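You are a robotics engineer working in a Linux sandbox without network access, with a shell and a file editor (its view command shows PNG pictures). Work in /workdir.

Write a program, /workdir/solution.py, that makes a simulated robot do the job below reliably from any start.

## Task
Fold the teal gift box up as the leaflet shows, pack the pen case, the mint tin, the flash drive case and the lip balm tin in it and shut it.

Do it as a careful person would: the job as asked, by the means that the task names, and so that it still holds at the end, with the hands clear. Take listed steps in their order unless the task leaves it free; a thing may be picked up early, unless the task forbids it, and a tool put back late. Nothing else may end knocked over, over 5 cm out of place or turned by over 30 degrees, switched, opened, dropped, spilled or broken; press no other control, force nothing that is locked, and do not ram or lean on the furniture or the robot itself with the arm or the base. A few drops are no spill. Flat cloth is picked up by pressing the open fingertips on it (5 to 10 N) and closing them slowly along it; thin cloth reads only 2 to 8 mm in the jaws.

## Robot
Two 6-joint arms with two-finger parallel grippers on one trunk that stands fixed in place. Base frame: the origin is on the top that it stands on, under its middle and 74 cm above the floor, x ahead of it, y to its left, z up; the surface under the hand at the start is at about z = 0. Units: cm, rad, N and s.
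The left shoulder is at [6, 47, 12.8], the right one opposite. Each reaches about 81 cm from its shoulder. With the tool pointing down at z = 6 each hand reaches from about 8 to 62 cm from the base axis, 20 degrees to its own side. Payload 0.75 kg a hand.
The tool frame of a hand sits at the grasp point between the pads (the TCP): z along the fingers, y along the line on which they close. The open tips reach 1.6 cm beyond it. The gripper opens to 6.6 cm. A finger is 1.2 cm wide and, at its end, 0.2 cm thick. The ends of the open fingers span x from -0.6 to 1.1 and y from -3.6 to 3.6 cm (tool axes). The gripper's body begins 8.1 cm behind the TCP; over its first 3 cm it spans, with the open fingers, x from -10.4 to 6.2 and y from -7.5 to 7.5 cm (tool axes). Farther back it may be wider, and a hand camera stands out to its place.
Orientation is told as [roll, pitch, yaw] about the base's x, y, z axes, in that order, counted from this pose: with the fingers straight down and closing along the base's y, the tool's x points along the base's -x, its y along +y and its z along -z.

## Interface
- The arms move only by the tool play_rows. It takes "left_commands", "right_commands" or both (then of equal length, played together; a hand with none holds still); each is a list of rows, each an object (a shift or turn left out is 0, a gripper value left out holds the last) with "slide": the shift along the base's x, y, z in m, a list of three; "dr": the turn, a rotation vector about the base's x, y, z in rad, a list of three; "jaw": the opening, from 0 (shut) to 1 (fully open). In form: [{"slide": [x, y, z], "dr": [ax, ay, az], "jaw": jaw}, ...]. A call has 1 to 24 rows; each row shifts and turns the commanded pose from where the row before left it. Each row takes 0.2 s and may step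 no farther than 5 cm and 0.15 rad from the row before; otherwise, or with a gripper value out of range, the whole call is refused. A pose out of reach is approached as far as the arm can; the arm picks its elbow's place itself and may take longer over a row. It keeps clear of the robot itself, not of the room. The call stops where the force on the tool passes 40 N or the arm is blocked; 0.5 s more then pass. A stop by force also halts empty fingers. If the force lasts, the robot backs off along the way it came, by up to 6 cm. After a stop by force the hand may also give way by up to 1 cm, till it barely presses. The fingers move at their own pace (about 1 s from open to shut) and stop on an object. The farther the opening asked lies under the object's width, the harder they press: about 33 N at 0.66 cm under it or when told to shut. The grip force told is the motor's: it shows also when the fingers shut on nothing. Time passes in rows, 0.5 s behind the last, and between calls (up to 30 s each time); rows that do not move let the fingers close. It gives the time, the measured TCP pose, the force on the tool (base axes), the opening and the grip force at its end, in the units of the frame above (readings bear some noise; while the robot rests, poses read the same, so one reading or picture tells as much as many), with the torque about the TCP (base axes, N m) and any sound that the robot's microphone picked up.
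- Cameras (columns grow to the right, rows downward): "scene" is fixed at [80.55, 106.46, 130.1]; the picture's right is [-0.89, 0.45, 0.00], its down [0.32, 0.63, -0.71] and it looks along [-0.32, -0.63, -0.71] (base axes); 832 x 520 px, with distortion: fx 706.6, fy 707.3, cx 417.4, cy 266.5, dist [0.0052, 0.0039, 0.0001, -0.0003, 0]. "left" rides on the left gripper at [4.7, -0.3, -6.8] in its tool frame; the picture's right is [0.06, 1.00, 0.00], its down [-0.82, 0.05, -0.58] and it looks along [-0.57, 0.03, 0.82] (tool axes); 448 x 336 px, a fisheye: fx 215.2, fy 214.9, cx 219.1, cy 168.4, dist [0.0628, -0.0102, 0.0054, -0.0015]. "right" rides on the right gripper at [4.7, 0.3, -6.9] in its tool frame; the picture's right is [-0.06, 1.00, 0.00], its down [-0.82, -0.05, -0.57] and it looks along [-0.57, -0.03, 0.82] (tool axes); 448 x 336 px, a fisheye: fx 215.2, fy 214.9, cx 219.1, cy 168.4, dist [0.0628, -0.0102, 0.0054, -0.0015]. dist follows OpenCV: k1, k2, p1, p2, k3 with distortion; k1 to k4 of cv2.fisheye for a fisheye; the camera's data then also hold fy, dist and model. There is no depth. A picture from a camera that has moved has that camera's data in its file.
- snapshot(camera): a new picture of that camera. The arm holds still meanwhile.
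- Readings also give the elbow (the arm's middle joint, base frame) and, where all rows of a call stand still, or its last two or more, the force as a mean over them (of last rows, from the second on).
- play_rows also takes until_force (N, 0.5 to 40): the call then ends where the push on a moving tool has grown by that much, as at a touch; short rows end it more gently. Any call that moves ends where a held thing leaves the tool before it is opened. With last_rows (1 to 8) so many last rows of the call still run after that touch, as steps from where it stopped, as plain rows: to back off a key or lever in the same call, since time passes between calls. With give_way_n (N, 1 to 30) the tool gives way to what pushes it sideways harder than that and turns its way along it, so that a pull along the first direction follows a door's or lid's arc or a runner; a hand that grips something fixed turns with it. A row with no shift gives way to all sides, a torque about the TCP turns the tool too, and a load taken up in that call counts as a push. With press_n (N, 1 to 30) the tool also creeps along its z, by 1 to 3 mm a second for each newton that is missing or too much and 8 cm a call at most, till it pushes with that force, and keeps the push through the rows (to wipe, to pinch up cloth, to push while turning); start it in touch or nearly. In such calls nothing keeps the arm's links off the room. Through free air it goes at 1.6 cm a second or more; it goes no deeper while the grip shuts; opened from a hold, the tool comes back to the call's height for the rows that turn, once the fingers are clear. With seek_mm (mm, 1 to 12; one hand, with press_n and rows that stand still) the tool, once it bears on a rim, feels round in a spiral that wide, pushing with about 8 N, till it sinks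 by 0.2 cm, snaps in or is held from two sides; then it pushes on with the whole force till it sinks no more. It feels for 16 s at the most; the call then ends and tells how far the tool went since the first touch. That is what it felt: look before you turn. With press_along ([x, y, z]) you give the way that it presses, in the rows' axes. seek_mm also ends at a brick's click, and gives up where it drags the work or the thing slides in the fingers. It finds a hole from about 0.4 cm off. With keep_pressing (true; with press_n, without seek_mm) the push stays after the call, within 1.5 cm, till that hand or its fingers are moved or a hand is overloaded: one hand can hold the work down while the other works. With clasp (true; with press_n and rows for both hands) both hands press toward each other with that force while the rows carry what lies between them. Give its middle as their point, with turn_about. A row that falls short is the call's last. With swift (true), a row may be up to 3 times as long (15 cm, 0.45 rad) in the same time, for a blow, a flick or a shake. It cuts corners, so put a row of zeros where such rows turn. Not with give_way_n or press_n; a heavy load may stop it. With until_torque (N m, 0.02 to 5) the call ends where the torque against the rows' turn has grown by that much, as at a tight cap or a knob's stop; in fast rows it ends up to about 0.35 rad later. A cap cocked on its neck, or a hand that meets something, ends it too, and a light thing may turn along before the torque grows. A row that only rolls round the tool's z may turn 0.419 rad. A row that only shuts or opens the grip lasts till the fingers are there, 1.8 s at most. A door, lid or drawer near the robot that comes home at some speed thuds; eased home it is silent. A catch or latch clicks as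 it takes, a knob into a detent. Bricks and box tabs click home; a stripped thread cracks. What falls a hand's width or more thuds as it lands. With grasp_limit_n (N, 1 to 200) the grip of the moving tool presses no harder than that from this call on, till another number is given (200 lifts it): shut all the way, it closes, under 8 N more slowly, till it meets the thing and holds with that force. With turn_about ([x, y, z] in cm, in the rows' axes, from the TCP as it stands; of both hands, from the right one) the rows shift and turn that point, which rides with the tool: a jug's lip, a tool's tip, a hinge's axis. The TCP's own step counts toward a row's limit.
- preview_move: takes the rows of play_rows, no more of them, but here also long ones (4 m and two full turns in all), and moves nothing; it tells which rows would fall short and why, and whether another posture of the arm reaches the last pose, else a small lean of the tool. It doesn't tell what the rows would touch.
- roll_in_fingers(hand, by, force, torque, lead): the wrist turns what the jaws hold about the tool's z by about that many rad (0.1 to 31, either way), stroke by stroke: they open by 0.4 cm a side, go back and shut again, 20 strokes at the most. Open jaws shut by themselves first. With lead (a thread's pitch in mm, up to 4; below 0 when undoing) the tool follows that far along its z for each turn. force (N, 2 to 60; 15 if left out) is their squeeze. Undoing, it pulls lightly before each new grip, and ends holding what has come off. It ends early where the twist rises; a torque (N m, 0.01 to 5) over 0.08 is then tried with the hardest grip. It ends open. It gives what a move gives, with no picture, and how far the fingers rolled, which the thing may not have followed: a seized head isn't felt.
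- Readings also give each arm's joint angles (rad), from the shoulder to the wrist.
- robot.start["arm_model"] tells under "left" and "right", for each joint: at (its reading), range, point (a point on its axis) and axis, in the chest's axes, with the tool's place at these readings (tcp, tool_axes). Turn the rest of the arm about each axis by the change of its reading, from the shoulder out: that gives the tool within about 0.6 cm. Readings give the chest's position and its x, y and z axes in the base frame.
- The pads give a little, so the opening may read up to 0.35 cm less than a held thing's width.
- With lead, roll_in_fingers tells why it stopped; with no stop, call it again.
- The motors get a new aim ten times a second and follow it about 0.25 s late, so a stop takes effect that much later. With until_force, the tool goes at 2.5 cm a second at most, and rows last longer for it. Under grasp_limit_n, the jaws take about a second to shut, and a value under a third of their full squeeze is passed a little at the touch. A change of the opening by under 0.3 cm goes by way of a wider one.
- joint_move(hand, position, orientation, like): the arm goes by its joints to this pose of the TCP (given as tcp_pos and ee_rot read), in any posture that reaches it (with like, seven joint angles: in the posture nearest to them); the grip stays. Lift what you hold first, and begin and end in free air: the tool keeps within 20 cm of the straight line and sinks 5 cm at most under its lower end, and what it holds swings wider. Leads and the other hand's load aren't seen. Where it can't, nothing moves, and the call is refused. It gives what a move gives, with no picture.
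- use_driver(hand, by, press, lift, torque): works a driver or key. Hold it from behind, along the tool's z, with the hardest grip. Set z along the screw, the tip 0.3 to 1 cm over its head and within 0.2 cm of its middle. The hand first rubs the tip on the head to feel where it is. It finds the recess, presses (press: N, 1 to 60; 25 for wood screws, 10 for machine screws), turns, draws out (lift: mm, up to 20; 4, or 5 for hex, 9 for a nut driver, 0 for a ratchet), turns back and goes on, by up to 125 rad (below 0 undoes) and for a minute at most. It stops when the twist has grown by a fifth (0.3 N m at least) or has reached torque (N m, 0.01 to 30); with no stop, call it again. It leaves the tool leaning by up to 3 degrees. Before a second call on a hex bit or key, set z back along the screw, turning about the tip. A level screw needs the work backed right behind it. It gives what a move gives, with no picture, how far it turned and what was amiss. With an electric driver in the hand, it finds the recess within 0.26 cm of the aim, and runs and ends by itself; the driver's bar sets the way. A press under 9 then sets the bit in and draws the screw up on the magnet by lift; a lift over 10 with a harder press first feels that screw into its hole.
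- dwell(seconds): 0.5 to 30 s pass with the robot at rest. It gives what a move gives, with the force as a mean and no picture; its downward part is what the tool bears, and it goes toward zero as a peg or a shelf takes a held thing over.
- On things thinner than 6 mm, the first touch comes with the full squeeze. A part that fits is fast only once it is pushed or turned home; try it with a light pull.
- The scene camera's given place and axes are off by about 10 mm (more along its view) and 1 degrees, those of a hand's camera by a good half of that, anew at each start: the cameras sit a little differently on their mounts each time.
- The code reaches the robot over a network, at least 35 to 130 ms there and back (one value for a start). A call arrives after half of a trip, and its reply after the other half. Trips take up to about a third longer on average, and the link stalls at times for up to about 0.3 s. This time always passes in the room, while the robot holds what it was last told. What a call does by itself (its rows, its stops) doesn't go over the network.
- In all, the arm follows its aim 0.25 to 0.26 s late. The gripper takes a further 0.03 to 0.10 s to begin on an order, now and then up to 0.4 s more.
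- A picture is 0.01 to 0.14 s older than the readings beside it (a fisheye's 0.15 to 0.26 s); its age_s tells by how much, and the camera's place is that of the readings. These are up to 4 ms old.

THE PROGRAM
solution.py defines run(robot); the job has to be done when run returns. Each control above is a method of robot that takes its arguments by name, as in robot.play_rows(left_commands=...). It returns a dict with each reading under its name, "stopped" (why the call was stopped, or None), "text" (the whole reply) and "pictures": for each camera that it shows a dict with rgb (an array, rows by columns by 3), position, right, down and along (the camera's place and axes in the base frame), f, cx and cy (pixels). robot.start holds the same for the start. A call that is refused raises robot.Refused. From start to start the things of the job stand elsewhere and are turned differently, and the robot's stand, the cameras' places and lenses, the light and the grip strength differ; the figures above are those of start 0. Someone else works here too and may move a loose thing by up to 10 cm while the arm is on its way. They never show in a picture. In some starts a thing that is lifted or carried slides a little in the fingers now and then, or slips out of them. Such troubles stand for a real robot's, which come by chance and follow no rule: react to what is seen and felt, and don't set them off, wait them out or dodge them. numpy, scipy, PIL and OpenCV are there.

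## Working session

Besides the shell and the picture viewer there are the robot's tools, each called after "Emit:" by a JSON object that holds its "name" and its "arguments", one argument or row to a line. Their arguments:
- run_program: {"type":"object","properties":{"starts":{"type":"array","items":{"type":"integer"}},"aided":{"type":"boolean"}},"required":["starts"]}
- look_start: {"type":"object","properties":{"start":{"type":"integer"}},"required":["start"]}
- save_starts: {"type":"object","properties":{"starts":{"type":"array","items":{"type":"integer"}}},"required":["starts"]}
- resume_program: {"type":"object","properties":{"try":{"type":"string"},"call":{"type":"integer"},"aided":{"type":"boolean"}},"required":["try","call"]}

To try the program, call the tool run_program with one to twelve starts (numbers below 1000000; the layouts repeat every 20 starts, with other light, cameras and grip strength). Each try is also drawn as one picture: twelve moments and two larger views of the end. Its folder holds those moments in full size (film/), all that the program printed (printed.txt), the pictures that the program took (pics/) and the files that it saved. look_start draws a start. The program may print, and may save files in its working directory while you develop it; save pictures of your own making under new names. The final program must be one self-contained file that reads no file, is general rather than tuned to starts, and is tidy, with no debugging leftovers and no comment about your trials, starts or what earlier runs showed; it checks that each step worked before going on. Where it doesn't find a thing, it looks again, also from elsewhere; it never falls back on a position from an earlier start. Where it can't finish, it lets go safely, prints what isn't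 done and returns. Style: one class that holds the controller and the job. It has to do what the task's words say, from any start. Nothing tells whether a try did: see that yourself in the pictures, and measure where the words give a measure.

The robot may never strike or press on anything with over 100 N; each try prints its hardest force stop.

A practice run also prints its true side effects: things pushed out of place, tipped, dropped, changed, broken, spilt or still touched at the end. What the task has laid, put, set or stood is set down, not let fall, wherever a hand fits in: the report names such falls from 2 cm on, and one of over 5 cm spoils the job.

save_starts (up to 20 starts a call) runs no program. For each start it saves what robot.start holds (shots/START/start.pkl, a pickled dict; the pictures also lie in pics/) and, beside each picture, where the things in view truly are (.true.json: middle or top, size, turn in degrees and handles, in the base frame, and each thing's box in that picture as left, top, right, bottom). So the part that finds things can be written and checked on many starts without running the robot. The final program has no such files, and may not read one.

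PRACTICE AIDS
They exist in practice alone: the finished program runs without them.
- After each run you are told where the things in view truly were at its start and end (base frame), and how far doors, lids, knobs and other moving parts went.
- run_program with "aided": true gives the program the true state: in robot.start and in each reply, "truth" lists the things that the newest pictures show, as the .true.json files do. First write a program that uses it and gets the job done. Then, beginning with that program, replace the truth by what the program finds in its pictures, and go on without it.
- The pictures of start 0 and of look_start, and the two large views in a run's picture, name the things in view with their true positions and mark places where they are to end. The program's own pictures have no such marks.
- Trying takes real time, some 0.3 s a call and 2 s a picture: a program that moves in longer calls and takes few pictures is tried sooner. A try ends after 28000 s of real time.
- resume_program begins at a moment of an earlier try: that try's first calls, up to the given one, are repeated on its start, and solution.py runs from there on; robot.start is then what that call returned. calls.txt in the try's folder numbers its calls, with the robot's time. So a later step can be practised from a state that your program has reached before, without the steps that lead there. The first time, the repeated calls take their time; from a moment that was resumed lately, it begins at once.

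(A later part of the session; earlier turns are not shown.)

```bash
cd /workdir; for s in 33 22 36; do echo "## $s"; awk '/===== shut/{p=1} p' runs/078_start$s/log.txt | grep -vE "^[0-9]+ (choose|wait $)" | sed -E 's/box\[([-0-9.]*), ([-0-9.]*), [-0-9.]*, ([-0-9]*)\.0, ([0-9]*)\]/B\1,\2,\3,\4/; s/  +/ /g' | cut -c1-125 | tail -$([ $s = 36 ] && echo 32 || echo 44); done
```

```text
## 33
849 nudge B30.0,-14.7,87,0
854 look l 0.95/352 d [ 0.07 0.13 -0.01] 
855 hold_rim l e[0.1 0. 0.5] F[0 1 5] 
856 shut l e[-0. 0. -0.1] F[ 4 -3 17] 
856 rim [3.99 8.75 4.98] [-0. 0. -0.1] [ 4. -3. 17.] 3.98 
860 shut back=90 lid=50
860 half [-0.2 0.1 0. ] [-6. -7. 0.] 6.59 
865 stop_behind B30.2,-14.5,87,0
868 look l 0.82/134 d [-0.29 -0.3 0.02] lid=52~2(51) ['s-']
869 stop_behind be-=90
871 shut top=79 back=84 lid=64 flap=49 B30.5,-14.5,86,0
871 58 [ 0.1 0.1 -0.1] [4. 4. 9.] 6.15 
872 TXT ['stopped in row 3 (right hand): the held thing left the tool; the commanded pose is now the measured one']
872 go on 2 {'left': array([-0.1, 0.7, -0.8]), 'right': array([0.3, 1.3, 1.1])}
873 play r e[-0.2 0.2 0.7] F[6 7 2] back=86 lid=60 flap=74
873 shut r e[-0.2 0.2 0.7] F[6 7 2] 
873 60 [-0.2 0.2 0.7] [6. 8. 2.] 4.85 
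874 shut r e[-0.3 0.2 0.8] F[-5 -6 0] back=84 lid=65 flap=87
874 62 [-0.3 0.2 0.8] [-5. -7. 0.] 4.4 
875 shut r e[-0.3 0.2 0.8] F[-3 -5 0] lid=68 flap=98 B30.5,-14.4,87,0
875 65 [-0.3 0.2 0.8] [-3. -5. 0.] 3.87 
876 shut r e[-0.2 0.2 0.7] F[-7 -7 0] lid=72 flap=100
876 69 [-0.2 0.2 0.7] [-6. -7. 0.] 3.9 
877 shut r e[-0.2 0.2 0.8] F[-6 -6 1] back=85 lid=74 flap=102 B30.2,-14.5,86,0
877 73 [-0.2 0.2 0.8] [-6. -7. 1.] 3.54 
878 shut r e[-0.1 0.2 0.9] F[8 5 0] lid=76 flap=99
878 76 [-0.1 0.2 0.9] [ 7. 6. -0.] 3.2 
879 shut r e[0. 0.3 1.1] F[4 5 4] w+=95 lid=78 flap=89 B30.5,-14.4,86,0
879 79 [0. 0.3 1.1] [4. 5. 4.] 3.35 
880 shut r e[-0.1 0.3 1.8] F[3 3 9] 
880 83 [-0.1 0.3 1.8] [3. 3. 9.] 3.43 
881 shut r e[-0.1 0.4 2.5] F[ 0 1 15] 
881 87 [-0.1 0.4 2.5] [-0. 1. 15.] 3.78 
882 shut r e[0. 0.5 3.1] F[-2 0 20] B30.7,-14.2,86,0
882 90 [0. 0.5 3.1] [-2. 0. 20.] 3.74 
883 attempt r e[0. 0.5 3.1] F[-5 -3 33] 
884 shut l e[ 0.1 -0.5 1.6] F[ 0 -7 -1] top=81 inner=98
885 wait top=84 inner=96
886 shut r e[0.1 0.2 0.8] F[ 0 0 -4] back=50 lid=45 flap=63
893 shut be-=88
895 look r 0.71/466 d [-1.6 -2.49 -0.03] back=101~2(50) lid=79~2(46) 
897 look l 0.73/531 d [-0.18 0.02 0.02] 
903 ===== end 1561.2
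904 final {'s+': 89, 'fe+': 90, 'be+': 88, 'front': 89, 'top': 83, 'inner': 96, 'back': 50, 'w+': 95, 's-': 90, 'fe-': 90, 'b
## 22
876 nudge l e[ 0.1 -0.3 0.5] F[ 1 -2 2] 
878 look l 0.92/275 d [-0.03 0.11 -0.02] 
879 nudge back=36 B29.4,-15.0,87,0
882 hold_rim l e[ 0.1 -0.3 0.5] F[ 1 -2 3] 
884 look l 0.96/367 d [0.06 0.33 0.01] 
885 hold_rim l e[ 0. -0.1 0.4] F[0 0 6] 
886 shut l e[ 0. 0. -0.] F[ 5 -4 18] 
886 rim [3.94 8.63 4.96] [ 0. 0. -0.] [ 5. -4. 18.] 3.97 
890 shut lid=50
890 half [-0.3 0.2 0. ] [-6. -5. -1.] 6.6 
895 stop_behind B29.6,-14.8,86,0
896 stop_behind back=90
898 look l 0.83/133 d [-0.35 -0.25 0.06] lid=53~2(51) ['s-']
899 stop_behind be-=90
901 shut back=84 lid=64 flap=47 B29.9,-14.8,86,0
901 58 [ 0. 0. -0.1] [ 5. 3. 10.] 6.19 
902 TXT ['stopped in row 3 (right hand): the held thing left the tool; the commanded pose is now the measured one']
902 go on 2 {'left': array([ 0.5, 0.7, -0.9]), 'right': array([-1.3, -0.8, 0. ])}
903 play back=89 lid=56 flap=68
903 60 [-0.3 0.1 0.2] [ 4. 3. 11.] 6.0 
904 shut r e[-0.9 0.3 1.1] F[-7 -6 7] back=90 lid=50 flap=94 B30.2,-14.6,87,0
904 62 [-0.9 0.3 1.1] [-7. -7. 7.] 4.97 
905 shut r e[-1. 0.4 1.3] F[-9 -6 7] lid=52 flap=106
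905 65 [-1. 0.4 1.3] [-8. -7. 7.] 4.42 
906 shut r e[-0.8 0.4 1.3] F[-8 -7 8] lid=57 flap=110
906 69 [-0.8 0.4 1.3] [-7. -7. 8.] 4.27 
907 shut r e[-0.6 0.4 1.4] F[-9 -6 9] lid=60
907 73 [-0.6 0.4 1.4] [-8. -7. 9.] 4.33 
908 shut r e[-0.6 0.5 2.1] F[ 7 3 12] lid=58 flap=102
908 76 [-0.6 0.5 2.1] [ 7. 3. 12.] 4.65 
909 shut r e[-0.2 0.5 2.3] F[ 7 5 14] lid=61 flap=80
909 79 [-0.2 0.5 2.3] [ 6. 6. 14.] 5.59 
910 shut r e[0.2 0.4 2.4] F[ 8 7 15] inner=102 back=84 lid=72 flap=48
910 83 [0.2 0.4 2.4] [ 7. 7. 15.] 6.59 
911 TXT ['stopped in row 2 (right hand): the force on the tool passed its limit at 48 N (the readings are from after the stop
911 TROUBLE a move ended early (stopped in row 2 (right hand): the force on the tool passed its limit at 48 N (the readings a
913 attempt l e[ 0.2 -0.5 1.3] F[ 1 -11 -1] top=77 back=78 be-=89 lid=50 flap=52 B30.4,-14.6,86,0
914 attempt l e[ 0.2 -0.4 0.7] F[ 0 -8 -2] r e[0.4 0.1 0.2] F[3 6 2] back=49 be-=88 lid=36 flap=64 B30.1,-15.7,87,0
924 attempt r e[-0.2 0.1 -0.5] F[ 1 -1 2] 
926 look r 0.89/717 d [-1.25 -0.3 0.14] back=98~2(49) lid=81~2(36) 
928 look l 0.90/567 d [ 0.21 0.3 -0.01] 
929 work l e[ 0. -0.1 -0.4] F[ 0 0 -4] 
934 ===== end 1683.7
935 final {'fe+': 90, 'inner': 102, 'top': 77, 'front': 90, 's+': 89, 'fe-': 90, 'back': 49, 's-': 91, 'be-': 88, 'w-': 91, '
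## 36
904 stop_behind back=90
906 look l 0.80/116 d [-0.34 -0.15 -0.01] lid=52~3(52) ['s-']
907 stop_behind l e[-0.1 -0.1 0.4] F[ 0 -1 1] be-=90
909 shut lid=57 flap=63 B30.2,-14.7,86,0
909 58 [-0. -0. -0.2] [1. 2. 4.] 5.41 
910 shut back=89 lid=64 flap=78
910 60 [-0.2 -0.1 -0.3] [-4. -6. -0.] 4.93 
911 shut back=88 lid=68 flap=89 B30.0,-14.7,86,0
911 62 [-0.2 -0.1 -0.2] [-4. -6. -0.] 4.38 
912 shut be+=89 back=85 lid=72 flap=100
912 65 [-0.2 -0. -0.2] [-5. -7. 1.] 3.94 
913 shut lid=76 flap=102
913 69 [-0.2 0. -0.2] [-5. -7. 1.] 3.86 
914 shut back=86 lid=79 flap=106
914 73 [-0.2 -0. -0.2] [-6. -7. 0.] 3.49 
915 shut lid=81 flap=104 B29.8,-14.7,86,0
915 76 [-0.2 -0. -0.2] [11. 8. -0.] 3.2 
916 shut w+=100 lid=84 flap=92
916 79 [-0.1 -0. -0.2] [6. 6. 2.] 3.34 
917 shut back=87 lid=87 flap=91
917 83 [-0. -0.1 -0.2] [5. 6. 2.] 3.48 
918 shut lid=91 flap=88
918 87 [-0.1 -0.1 -0.3] [6. 6. 1.] 3.66 
919 shut lid=94 flap=86
919 90 [-0.1 -0.1 -0.3] [4. 6. 2.] 3.65 
920 attempt r e[-0.1 -0.1 -0.4] F[1 1 8] 
921 shut lid=95 flap=84
930 shut l e[-0.1 0.4 0.1] F[-4 7 -1] 
932 look r 0.95/636 d [ 1.58 -0.82 0.05] back=87~2(88) lid=93~2(95) 
934 look l 0.96/536 d [0.12 0.42 0.04] 
940 ===== end 1654.0
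941 final {'s+': 90, 'fe+': 90, 'be+': 89, 'front': 90, 'top': 76, 'inner': 102, 'back': 88, 'w+': 100, 'lid': 95, 'fe-': 90,
```

```bash
cd /workdir && ls && wc -l src/*.py && cat H && ls runs | tail -20
```

```text
H
L
LV
Q
__pycache__
bench.py
bench2.py
boxm.py
build.py
cam.py
crop.py
ctl.py
dev.py
ed.py
harness.py
kin.py
mont.py
off.py
old
ops.py
pics
runs
shots
solution.py
src
start0
t1.py
t10.py
t2.py
t3.py
t4.py
t5.py
t6.py
t7.py
t8.py
t9.py
v
viz.py
  468 src/a_head.py
  393 src/b_ctl.py
  247 src/c_job.py
  335 src/d_job.py
  114 src/e_pack.py
   71 src/f_steps.py
 1628 total
#!/bin/bash
# write a harness solution; args go to harness.go
printf "import sys; sys.path.insert(0,'/workdir')\nimport harness\ndef run(robot): harness.go(robot$1)\n" > /workdir/solution.py; cat /workdir/solution.py | tail -1
072_start4
072_start8
073_start4
074_start16
074_start4
074_start8
075_start4
075_start8
076_start11
076_start14
076_start16
076_start8
077_start23
077_start28
077_start31
077_start36
078_start22
078_start25
078_start33
078_start36
```

```bash
cd /workdir && cat src/a_head.py
```

```text
"""Fold the teal gift box, pack the four items in it and shut it.

Work is planned in the box's frame: u runs toward the front wall, v to its left,
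z up, in cm; angles are in degrees unless they are joint angles.
"""
import re
from contextlib import suppress
from types import SimpleNamespace

import cv2
import numpy as np
from scipy.optimize import least_squares
from scipy.spatial.distance import cdist
from scipy.spatial.transform import Rotation

X, Y, Z = np.eye(3)
DOWN = np.diag([-1.0, 1.0, -1.0])  # tool axes at zero roll, pitch and yaw

# Arm: the joints that move, and how they yield to gravity, friction and load.
JOINTS = [0, 1, 3, 4, 5, 6]
STIFFNESS = np.array([150, 300, 300, 40, 70, 20.0])  # N m / rad
FRICTION = np.radians([0.16, 0.42, 0.35, 0.13, 0.22, 0.15])
LOAD_FRICTION = np.radians([0, 0.078, 0, 0, 0, 0])  # per N m of gravity
SAG = np.radians([0, 0.165, 0.085, 0.7, 0.2, 0])  # per N m of gravity
# Unknown errors of an arm: joint offsets, base shift, base tilt, tool tilt, flex.
ARM_SIGMA = np.r_[np.radians([1.2, 1.5, 1.5, 4, 2, 4]), 0.7, 0.7, 0.3,
                  np.radians([0.3, 0.3, 0.35, 0.35, 0.1, 0.15])]
JAW = 6.6  # the widest opening
TIP = np.array([0.35, 0.0, 1.6])  # between the fingertips, tool axes
# Points on the gripper's body: its bar and the housings of its two cameras.
BODY = np.array([(x, y, z) for z in (-8.1, -11.1) for x, y in (
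    [(x, y) for x in (-2, 0, 2) for y in (-7.5, -5, 5, 7.5)]
    + [(x, y) for x in np.linspace(-10.4, 6.2, 8) for y in (-2.4, 0, 2.4)])] + [(6.2, 0, -6.3), (3.5, 0, -5.3)])

# The blank. Panel: parent, point on its hinge, hinge axis, outline when flat.
CARD = 0.3


def mirror(outline):
    return [(u, -v) for u, v in outline][::-1]


def both(half):
    return half + mirror(half)


PANELS = {
    "base": (None, (0, 0), (1, 0), both([(7.15, 9.65), (-7.15, 9.65)])),
    "front": ("base", (7.15, 0), (0, -1), both([(11.85, 9.65), (7.15, 9.65)])),
    "top": ("front", (11.85, 0), (0, -1), both([(12.5, 9.3), (11.85, 9.3)])),
    "inner": ("top", (12.5, 0), (0, -1), both(
        [(16.95, 3.65), (17.25, 3.8), (17.25, 6.9), (16.95, 7.05), (16.95, 9.0), (12.5, 9.25)])),
    "back": ("base", (-7.15, 0), (0, 1), both([(-7.15, 9.65), (-11.9, 9.65)])),
    "lid": ("back", (-11.9, 0), (0, 1), both([(-11.9, 9.25), (-25.2, 9.25)])),
    "flap": ("lid", (-25.2, 0), (0, 1), both([(-25.2, 8.6), (-29.0, 7.5)])),
}
for _s, _n, _m in ((1, "+", list), (-1, "-", mirror)):
    PANELS["side" + _n] = ("base", (0, 9.65 * _s), (_s, 0), _m(
        [(6.85, 9.65), (6.85, 14.35), (-6.95, 14.35), (-6.95, 9.65)]))
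    PANELS["front ear" + _n] = ("side" + _n, (6.85, 0), (0, -1), _m(
        [(12.75, 9.95), (12.75, 13.1), (10.8, 14.15), (6.85, 14.15), (6.85, 9.95)]))
    PANELS["back ear" + _n] = ("side" + _n, (-6.95, 0), (0, 1), _m(
        [(-6.95, 9.95), (-6.95, 14.15), (-10.3, 14.15), (-12.25, 13.3), (-12.25, 9.95)]))
    PANELS["wing" + _n] = ("lid", (0, 9.25 * _s), (_s, 0), _m(
        [(-12.3, 9.25), (-12.8, 10.2), (-14.2, 11.6), (-16.5, 12.9), (-22.9, 12.9), (-24.3, 9.25)]))
NAMES = list(PANELS)
# Angles of the back wall, the lid and its flap at which the lid comes to rest; the last is shut.
LID_RESTS = [(0, 0, 63), (40, 0, 63), (48, 28, 64), (48, 40, 64), (50, 53, 64), (90, 92, 88)]
SLOT = [(6.15, 3.55), (6.15, 7.15), (6.7, 7.15), (6.7, 3.55)]

# The gifts: size along the jaws' line, across it and up; colour; place in the box.
GIFTS = {
    "pen case": SimpleNamespace(size=(3.2, 13.0, 2.0), colour="dark", round=False, place=(-4.6, 0.0)),
    "mint tin": SimpleNamespace(size=(5.6, 3.8, 1.8), colour="red", round=False, place=(1.2, -5.2)),
    "flash drive case": SimpleNamespace(size=(5.4, 4.0, 1.9), colour="yellow", round=False, place=(1.2, -0.3)),
    "lip balm tin": SimpleNamespace(size=(5.0, 5.0, 1.9), colour="yellow", round=True, place=(1.4, 5.2)),
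}


class Trouble(Exception):
    """A step could not be done."""


# ---------------------------------------------------------------- geometry

def turn(vector):
    return cv2.Rodrigues(np.array(vector, float))[0]


def about(axis, degrees):
    return turn(axis * np.radians(degrees))


def turn_of(matrix):
    return Rotation.from_matrix(matrix).as_rotvec()


def heading(degrees):
    return about(Z, degrees)[:, 0]


def leaning(toward, tilt, spin=0, aside=0):
    """Tool axes with the hand leaning to a heading; at no spin the -y finger is the lower."""
    return about(Z, toward + 90) @ about(X, tilt) @ about(Y, aside) @ about(Z, spin) @ DOWN


def ways(most, spins=(0, 180)):
    """Ways (spin, aside) to turn a hand about its work, each with its cost."""
    return [(abs(aside) / 40, (spin, aside)) for spin in spins
            for aside in np.linspace(-most, most, 3 if most < 20 else 5)]


def tip_at(tip, R):
    """The tool's pose that has the point between its fingertips at a place."""
    return np.array(tip) - R @ TIP, R


def forward(arm, q):
    """Tool place, axes, Jacobian and gravity torques at joint angles q."""
    R, t, axes, points = np.eye(3), np.zeros(3), np.zeros((6, 3)), np.zeros((6, 3))
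    for i in range(6):
        axes[i], points[i] = R @ arm.axes[i], R @ arm.points[i] + t
        R = R @ turn(arm.axes[i] * (q[i] - arm.at[i]))
        t = points[i] - R @ arm.points[i]
    p, R = R @ arm.tcp + t, R @ arm.tool
    J = np.vstack([np.cross(axes, p - points).T, axes.T])
    weight = np.zeros(6)
    for mass, centre, n in ((0.8, points[1:3].mean(0), 2), (0.6, points[[2, 4]].mean(0), 3),
                            (0.3, points[4], 4), (0.9, points[4] + 9 * R[:, 2], 6)):
        d = centre - points[:n]
        weight[:n] += 0.098 * mass * (d[:, 0] * axes[:n, 1] - d[:, 1] * axes[:n, 0])
    return p, R, J, weight


def actual(arm, q, error):
    """Where the tool truly is when the joints read q."""
    flex = np.r_[0, error[13:15], 0, 0, 0] * forward(arm, q)[3]
    p, R, J, _ = forward(arm, q + error[:6] + flex)
    base, tilt = turn([*error[9:11], 0]), turn([*error[11:13], 0])
    p = base @ (p - arm.points[1]) + arm.points[1] + error[6:9]
    return p + base @ R @ (TIP - tilt @ TIP), base @ R @ tilt, J


def inverse(model, p, R, q):
    """Joint angles near q that bring a model's tool to a pose, and the miss in cm."""
    q = np.array(q, float)
    for _ in range(60):
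        at, axes, J = model(q)[:3]
        miss = np.r_[p - at, 20 * turn_of(R @ axes.T)]
        if np.linalg.norm(miss) < 2e-3:
            break
        J = np.vstack([J[:3], 20 * J[3:]])
        step = J.T @ np.linalg.solve(J @ J.T + 0.3 * np.eye(6), miss)
        q += step * min(1, 0.4 / abs(step).max())
    return q, np.linalg.norm(miss)


def panel_frames(angles):
    """Each panel's turn and shift from the flat blank, in the box's frame."""
    frames = {"base": (np.eye(3), np.zeros(3))}
    for name in NAMES[1:]:
        parent, point, axis, _ = PANELS[name]
        R, p = about(np.array([*axis, 0.0]), angles[name]), np.array([*point, CARD / 2])
        above, shift = frames[parent]
        frames[name] = (above @ R, above @ (p - R @ p) + shift)
    return frames


def within(outline, points):
    a = np.array(outline, float)
    b, x, y = np.roll(a, -1, 0), points[:, :1], points[:, 1:2]
    crossing = (b[:, 0] - a[:, 0]) * (y - a[:, 1]) / (b[:, 1] - a[:, 1] + 1e-12) + a[:, 0]
    return (((a[:, 1] > y) != (b[:, 1] > y)) & (x < crossing)).sum(1) % 2 == 1


def first_panel(frames, eye, points):
    """How far along the rays from the eye through the points card is met (1 is the point)."""
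    best = np.full(len(points), np.inf)
    for name, (R, t) in frames.items():
        start, ray = (eye - t) @ R, (points - eye) @ R
        s = (CARD / 2 - start[2]) / (ray[:, 2] + 1e-12)
        hit = (s > 0) & (s < best) & within(PANELS[name][3], start + s[:, None] * ray)
        best[hit] = s[hit]
    return best


def edge_samples():
    """Points along every panel's outline: place, outward way, panel, whether on a cut edge."""
    rows = []
    for index, name in enumerate(NAMES):
        for ring in [PANELS[name][3]] + ([SLOT, mirror(SLOT)] if name == "base" else []):
            for a, b in zip(np.array(ring, float), np.roll(ring, -1, 0)):
                length = np.linalg.norm(b - a)
                count = int(length / 0.4) if length > 0.9 else 0
                rows += [[*(a + (b - a) * (k + 0.5) / count), CARD / 2,
                          (b - a)[1] / length, (a - b)[0] / length, 0, index] for k in range(count)]
    rows = np.array(rows)
    place, out, panel = rows[:, :3], rows[:, 3:6], rows[:, 6].astype(int)
    joined = sum(within(PANELS[n][3], place + 0.1 * out) & (panel != i) for i, n in enumerate(NAMES))
    return place, out, panel, joined == 0


def edge_places(frames):
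    R, shift = (np.array([frames[n][k] for n in NAMES])[EDGE_PANEL] for k in (0, 1))
    return np.einsum("nij,nj->ni", R, EDGE) + shift


def carried_by(name, hinge):
    return name is not None and (name == hinge or carried_by(PANELS[name][0], hinge))


EDGE, EDGE_OUT, EDGE_PANEL, EDGE_CUT = edge_samples()
ROLLED_IN = (EDGE_PANEL == 0) & EDGE_CUT | np.array([name.startswith("front ear") for name in NAMES])[EDGE_PANEL]
BACK_EARS = np.array([name.startswith("back ear") for name in NAMES])[EDGE_PANEL]
CARRIES = np.array([[carried_by(name, hinge) for hinge in NAMES] for name in NAMES])


# ---------------------------------------------------------------- pictures

def camera_axes(camera):
    return np.array([camera["right"], camera["down"], camera["along"]], float)


def carried(camera, R, shift):
    """The camera after its frame is turned and shifted."""
    right, down, along = camera_axes(camera) @ R.T
    return dict(camera, position=R @ camera["position"] + shift, right=right, down=down, along=along)


def project(camera, points):
    q, k = (points - np.array(camera["position"])) @ camera_axes(camera).T, camera["dist"]
    if camera["model"] == "fisheye":
        r = np.hypot(q[..., 0], q[..., 1]) + 1e-9
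        a = np.arctan2(r, q[..., 2])
        scale = a * np.polyval([k[3], k[2], k[1], k[0], 1], np.minimum(a * a, 3)) / r
    else:
        depth = np.maximum(q[..., 2], 1e-3)
        r2 = np.minimum((q[..., 0] ** 2 + q[..., 1] ** 2) / depth ** 2, 2)
        scale = (1 + r2 * (k[0] + r2 * k[1])) / depth
    return q[..., :2] * scale[..., None] * [camera["f"], camera["fy"]] + [camera["cx"], camera["cy"]]


def sample(image, pixels):
    """Image values at any array of pixel places; zero outside the image."""
    flat = np.clip(pixels.reshape(-1, 2), -9, 9999).astype(np.float32)
    padded = np.pad(flat, ((0, 1024 - len(flat) % 1024), (0, 0))).reshape(-1, 1024, 2)
    values = cv2.remap(image, padded, None, cv2.INTER_LINEAR, borderValue=0)
    return values.reshape(-1, *image.shape[2:])[:len(flat)].reshape(pixels.shape[:-1] + image.shape[2:])


def across(camera, points, along, outward):
    """Pixels of points on edges, and the unit pixel ways across those edges, pointing outward."""
    pixels = project(camera, points)
    way = (project(camera, points + 0.02 * along) - pixels)[:, ::-1] * [1, -1]
    way *= np.sign((way * (project(camera, points + 0.02 * outward) - pixels)).sum(1))[:, None]
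    return pixels, way / (np.linalg.norm(way, axis=1)[:, None] + 1e-12)


def colour_maps(rgb):
    """Teal strength, teal purity, and where the view is free of the robot's black parts."""
    image = cv2.GaussianBlur(rgb.astype(np.float32), (0, 0), 0.6)
    strength = image[..., 1:].mean(2) - image[..., 0]
    purity = strength / (image.mean(2) + 25)
    dark = ((image.max(2) < 0.45 * np.percentile(image.max(2), 90)) & (purity < 0.25)).astype(np.uint8)
    solid = cv2.dilate(cv2.morphologyEx(dark, cv2.MORPH_OPEN, np.ones((8, 8))), np.ones((5, 5)))
    return strength, purity, (1 - solid).astype(np.float32)


def finger_edges(opening):
    """Points on the fingers' outlines as the hand's camera sees them, in tool axes."""
    front, back = np.array([0.836, opening / 2 + 0.317, 1.6]), np.array([-0.136, opening / 2, 1.6])
    lines = ((front, np.array([0.2, 0.417, -1]), np.linspace(0.3, 2.5, 10), [1, 0, 0.3]),
             (back, np.array([-0.37, 0.104, -1]), np.linspace(0.3, 5, 12), [0, -1, 0]),
             (back, 0.972 * X, np.linspace(0.2, 0.8, 5), [0, -1, 0]))
    rows = np.array([np.array([start + t * way, way, out]) * [1, side, 1]
                     for side in (-1, 1) for start, way, ts, out in lines for t in ts])
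    return rows[:, 0], rows[:, 1], rows[:, 2]


def mount_from_fingers(camera, opening):
    """The hand camera's true place in tool axes, from where it shows the fingers."""
    def nudged(x):
        R = turn(x[3:])
        return carried(camera, R, camera["position"] - R @ camera["position"] + x[:3])

    value = camera["rgb"].astype(np.float32).max(2)
    points, along, outward = finger_edges(opening)
    soft, way = np.log(cv2.GaussianBlur(value, (0, 0), 1.5) + 20), across(camera, points, along, outward)[1]
    x = np.zeros(6)
    for span, step, gap in ((2.4, 0.2, 4), (0.2, 0.05, 2)):
        line = np.arange(-span, span + 0.01, step)
        shifts = np.stack(np.meshgrid(line, line, line), -1).reshape(-1, 3) + x[:3]
        pixels = project(camera, points - shifts[:, None])
        contrast = sample(soft, pixels + gap * way) - sample(soft, pixels - gap * way)
        x[:3] = shifts[np.minimum(contrast, 0.8).mean(1).argmax()]
    sharp = cv2.GaussianBlur(value, (0, 0), 0.6)
    for reach in (6, 4, 3):
        pixels, way = across(nudged(x), points, along, outward)
        steps = np.arange(-reach, reach + 0.01, 0.25)
        profile = sample(sharp, pixels[:, None] + way[:, None] * steps[:, None])
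        rise = profile[:, 4:] - profile[:, :-4]
        target, seen = (pixels * way).sum(1) + steps[2:-2][rise.argmax(1)], rise.max(1) > 12
        fit = least_squares(
            lambda y: np.r_[55 * y[3:], ((project(nudged(y), points) * way).sum(1) - target)[seen]],
            x, loss="soft_l1", f_scale=0.5)
        x = fit.x
    return nudged(x), np.mean(abs(fit.fun[3:]) < 1) * seen.mean() if seen.any() else 0


def visible_edges(camera, angles):
    """Where teal should end in a picture: points, pixels, ways across, and sample numbers.

    A cut edge that faces the camera shows as a brown strip, with teal on one side or both.
    """
    frames, eye = panel_frames(angles), camera["position"]
    R, middle = np.array([frames[n][0] for n in NAMES])[EDGE_PANEL], edge_places(frames)
    out, normal, distance = np.einsum("nij,nj->ni", R, EDGE_OUT), R[:, :, 2], np.linalg.norm(middle - eye, axis=1)
    sight, pixels = (middle - eye) / distance[:, None], project(camera, middle)
    facing = (normal * sight).sum(1)
    framed = ((pixels > 6) & (pixels < np.array(camera["rgb"].shape[1::-1]) - 7)).all(1)
    framed &= ~(ROLLED_IN & (angles["front"] + angles["top"] > 130) | BACK_EARS & (angles["back"] > 80))
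    strips = np.nonzero(framed & EDGE_CUT & (-(out * sight).sum(1) * CARD * camera["f"] > 1.5 * distance))[0]
    plain = np.setdiff1d(np.nonzero(framed & (abs(facing) > 0.08))[0], strips)
    index = np.r_[plain, strips, strips]
    side = np.repeat([1, 1, -1], [len(plain), len(strips), len(strips)])
    is_strip, face = np.arange(len(index)) >= len(plain), -(side * np.sign(facing[index]))[:, None] * normal[index]
    along, far = np.cross(normal, out)[index], distance[index]
    beyond = np.cross(along, sight[index])
    onward = np.where(is_strip[:, None], -face, out[index])
    beyond *= (np.sign((beyond * onward).sum(1)) / np.linalg.norm(beyond, axis=1))[:, None]
    points = middle[index] + CARD / 2 * np.where(EDGE_CUT[index, None], face, beyond)
    before, at, after = np.split(first_panel(frames, eye, np.vstack(
        [points - 0.012 * far[:, None] * beyond, points, points + 0.25 * beyond])), 3)
    covered = (cdist(sight[index], sight[strips]) < 0.25 / distance[strips] + 0.008) & (far[:, None] > distance[strips] + 1)
    slot, nearest = (EDGE_PANEL[index] == 0) & EDGE_CUT[index], 1 - 0.5 / far
    keep = (np.isinf(after) | (is_strip | slot) & (after > nearest)) & (at > nearest) & ~covered.any(1)
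    keep &= np.isfinite(before)
    return (points[keep], *across(camera, points[keep], along[keep], beyond[keep]), index[keep], frames)


def teal_ends(maps, pixels, way, reach):
    """How far along each way the teal really ends, and whether it was found within reach."""
    steps = np.arange(-reach - 2, reach + 2.01, 0.5)
    line = pixels[:, None] + way[:, None] * steps[:, None]
    strength, purity, free = (sample(m, line) for m in maps)
    drop = strength[:, 3:-5] - strength[:, 5:-3]
    ends = (purity[:, :-8] > 0.25) & (purity[:, 6:-2] < 0.7 * purity[:, :-8]) & (free[:, 8:] > 0.9)
    score = np.where(ends, drop, 0) * np.exp(-0.5 * (steps[4:-4] / reach) ** 2)
    rows, best = np.arange(len(pixels)), score.argmax(1)
    found = (score[rows, best] > 4) & (best > 0) & (best < drop.shape[1] - 1)
    a, b, c = (drop[rows, np.clip(best + k, 0, drop.shape[1] - 1)] for k in (-1, 0, 1))
    fine = np.clip(0.5 * (a - c) / np.minimum(a - 2 * b + c, -1e-6), -1, 1)
    return steps[4:-4][best] + 0.5 * fine, found


def fit_box(camera, pivot, angles, prior, start=None):
    """Fit the camera's pose (shift, turn about the pivot) and the hinges' angles to a picture.

    Gives the change of those values, their covariance, and for each panel how many of its
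    edge points were in view and how many of those matched.
    """
    maps, information = colour_maps(camera["rgb"]), np.linalg.inv(prior)
    x, covariance = np.zeros(len(prior)) if start is None else start, prior
    for reach in (32, 22, 15, 10, 6, 4, 3, 2.5)[0 if start is None else 4:]:
        R = turn(x[3:6])
        view = carried(camera, R, pivot - R @ pivot + x[:3])
        bent = {name: angles[name] + change for name, change in zip(NAMES, x[6:])}
        points, pixels, way, index, frames = visible_edges(view, bent)
        slope = np.stack([((project(view, points + 0.01 * e) - pixels) * way).sum(1) for e in np.eye(3)], 1) * 100
        J = np.hstack([-slope, -np.cross(points - pivot - x[:3], slope), np.zeros((len(points), len(NAMES)))])
        for k, name in enumerate(NAMES[1:], 1):
            (axes, shift), (_, point, axis, _) = frames[name], PANELS[name]
            swing = np.cross(axes @ [*axis, 0], points - axes @ [*point, CARD / 2] - shift)
            J[:, 6 + k] = np.radians((swing * slope).sum(1)) * CARRIES[EDGE_PANEL[index], k]
        offset, found = teal_ends(maps, pixels, way, reach)
        step, noise = np.zeros(len(x)), max(reach / 3, 1.0)
        for _ in range(4):
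            weight = found / (1 + (2 * (offset - J @ step) / noise) ** 2) / noise ** 2
            covariance = np.linalg.inv(J.T @ (J * weight[:, None]) + information)
            step = covariance @ (J.T @ (weight * offset) - information @ x)
        x = x + step
    in_view = (sample(maps[2], pixels + 2 * way) > 0.9) & (sample(maps[2], pixels - 2 * way) > 0.9)
    matched = found & (abs(offset - J @ step) < 1.2)
    counts = [np.bincount(EDGE_PANEL[index][m], minlength=len(NAMES)) for m in (in_view | matched, matched)]
    return x, covariance, counts[0], counts[1]


def search_box(camera, angles, guess, spans):
    """The box's place and heading near a guess that best explain the teal in a picture."""
    _, purity, free = colour_maps(camera["rgb"])
    evidence = cv2.GaussianBlur(np.where(purity > 0.25, 1, -free).astype(np.float32), (0, 0), 1.5)
    frames = panel_frames(angles)
    card = np.array([frames[NAMES[k]][0] @ p + frames[NAMES[k]][1]
                     for p, k in zip((EDGE - 0.9 * EDGE_OUT)[::7], EDGE_PANEL[::7])])
    around = np.array([frames[NAMES[k]][0] @ p + frames[NAMES[k]][1]
                       for p, k in zip((EDGE + 1.5 * EDGE_OUT)[::4], EDGE_PANEL[::4])])
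    eye = (camera["position"] - [*guess[:2], 0]) @ about(Z, guess[2])
    around = around[np.isinf(first_panel(frames, eye, around))]
    points, sign = np.vstack([card, around]), np.r_[np.ones(len(card)), -np.ones(len(around))]
    best = (-np.inf, guess)
    for (span, sweep), step, swing in ((spans, 2, 8), ((2, 8), 0.5, 2)):
        line, (x, y, yaw) = np.arange(-span, span + 0.01, step), best[1]
        places = np.stack(np.meshgrid(x + line, y + line, 0), -1).reshape(-1, 1, 3)
        for h in yaw + np.arange(-sweep, sweep + 0.01, swing):
            score = sample(evidence, project(camera, places + points @ about(Z, h).T)) @ sign / len(sign)
            if score.max() > best[0]:
                best = (score.max(), np.array([*places[score.argmax(), 0, :2], h]))
    return best



def gift_shade(rgb, colour):
    """How strongly each pixel shows a gift's colour; about 1 on the gift, 0 on grey."""
    image = cv2.GaussianBlur(rgb.astype(np.float32), (0, 0), 0.6)
    red, green, blue = image.transpose(2, 0, 1)
    if colour == "dark":
        light = image.max(2) + np.ptp(image, axis=2) + 10
        return np.clip(np.log(np.percentile(image.max(2), 90) / light), 0, 1.4).astype(np.float32)
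    shade = (red - green) / (red + 30) if colour == "red" else (np.minimum(red, green) - blue) / (green + 30)
    return np.clip(shade / 0.6, 0, 1)


def gift_outline(gift):
    """Points round a gift's foot, side by side, and the outward way at each."""
    half, spread = np.array([*gift.size[:2], 0]) / 2, np.linspace(-0.8, 0.8, 7)
    if gift.round:
        outward = np.array([heading(side + 45 * t) for side in range(0, 360, 90) for t in spread])
        return outward * half, outward
    outward = np.repeat([X, Y, -X, -Y], len(spread), 0)
    return (outward + np.cross(Z, outward) * np.tile(spread, 4)[:, None]) * half, outward


def find_gift(camera, gift, around, span, floor, sides=4):
    """The place and heading near a guess where a gift's outline shows best, and how well.

    The score rests on the weakest of so many of its sides; the round tin has a white lid.
    """
    shade, (outline, outward) = gift_shade(camera["rgb"], gift.colour), gift_outline(gift)

    unlike_lid = shade + 0.5 * gift_shade(camera["rgb"], "dark") if gift.round else 1 - shade

    def mean_on_top(image, points):
        return sample(image, project(camera, points + gift.size[2] * Z)).mean(1)

    def rate(places, yaw, gap):
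        R = about(Z, yaw)
        edge, out = places + outline @ R.T, outward @ R.T
        edge[..., 2] += gift.size[2] * (((camera["position"] - edge) * out).sum(-1) < 0)
        pixels = [project(camera, edge + k * out) for k in (gap, -gap, -min(gap, 0.2))]
        outer, inner, rim = (sample(shade, p) for p in pixels)
        framed = ((pixels[0] > 2) & (pixels[0] < np.array(shade.shape[::-1]) - 3)).all(-1)
        contrast = np.sort(((np.maximum(inner, rim) - outer) * framed).reshape(len(places), 4, -1).mean(2))[:, -sides:]
        filled = (0.9 if gift.round else 1.4) - 2 * mean_on_top(unlike_lid, places + 0.55 * outline @ R.T)
        weakest = (2.5 if gift.round else 0.8) * contrast[:, 0] + 0.1 * contrast.mean(1)
        return np.min([weakest, contrast.mean(1), filled], 0)

    pose, scores = np.array([*around[:2], 0.0]), []
    for span, step, sweep, swing, gap in ((span, 0.4, 90, 8, 0.6), (0.6, 0.15, 8, 2, 0.35), (0.2, 0.05, 2, 0.7, 0.2)):
        line = np.arange(-span, span + 0.01, step)
        places = np.stack(np.meshgrid(pose[0] + line, pose[1] + line, floor), -1).reshape(-1, 1, 3)
        if not gift.round:
            inside, beyond = (mean_on_top(shade, places + radius * outward) for radius in (1, 7.5))
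            places = places[np.argsort(beyond - np.minimum(inside, 0.7))[:3500]]
        yaws = [0] if gift.round else pose[2] + np.arange(-sweep, sweep + 0.01, swing)
        rated = np.array([rate(places, yaw, gap) for yaw in yaws])
        k, i = np.unravel_index(rated.argmax(), rated.shape)
        pose, scores = np.array([*places[i, 0, :2], yaws[k]]), scores + [rated.max()]
    return pose, max(scores)
```

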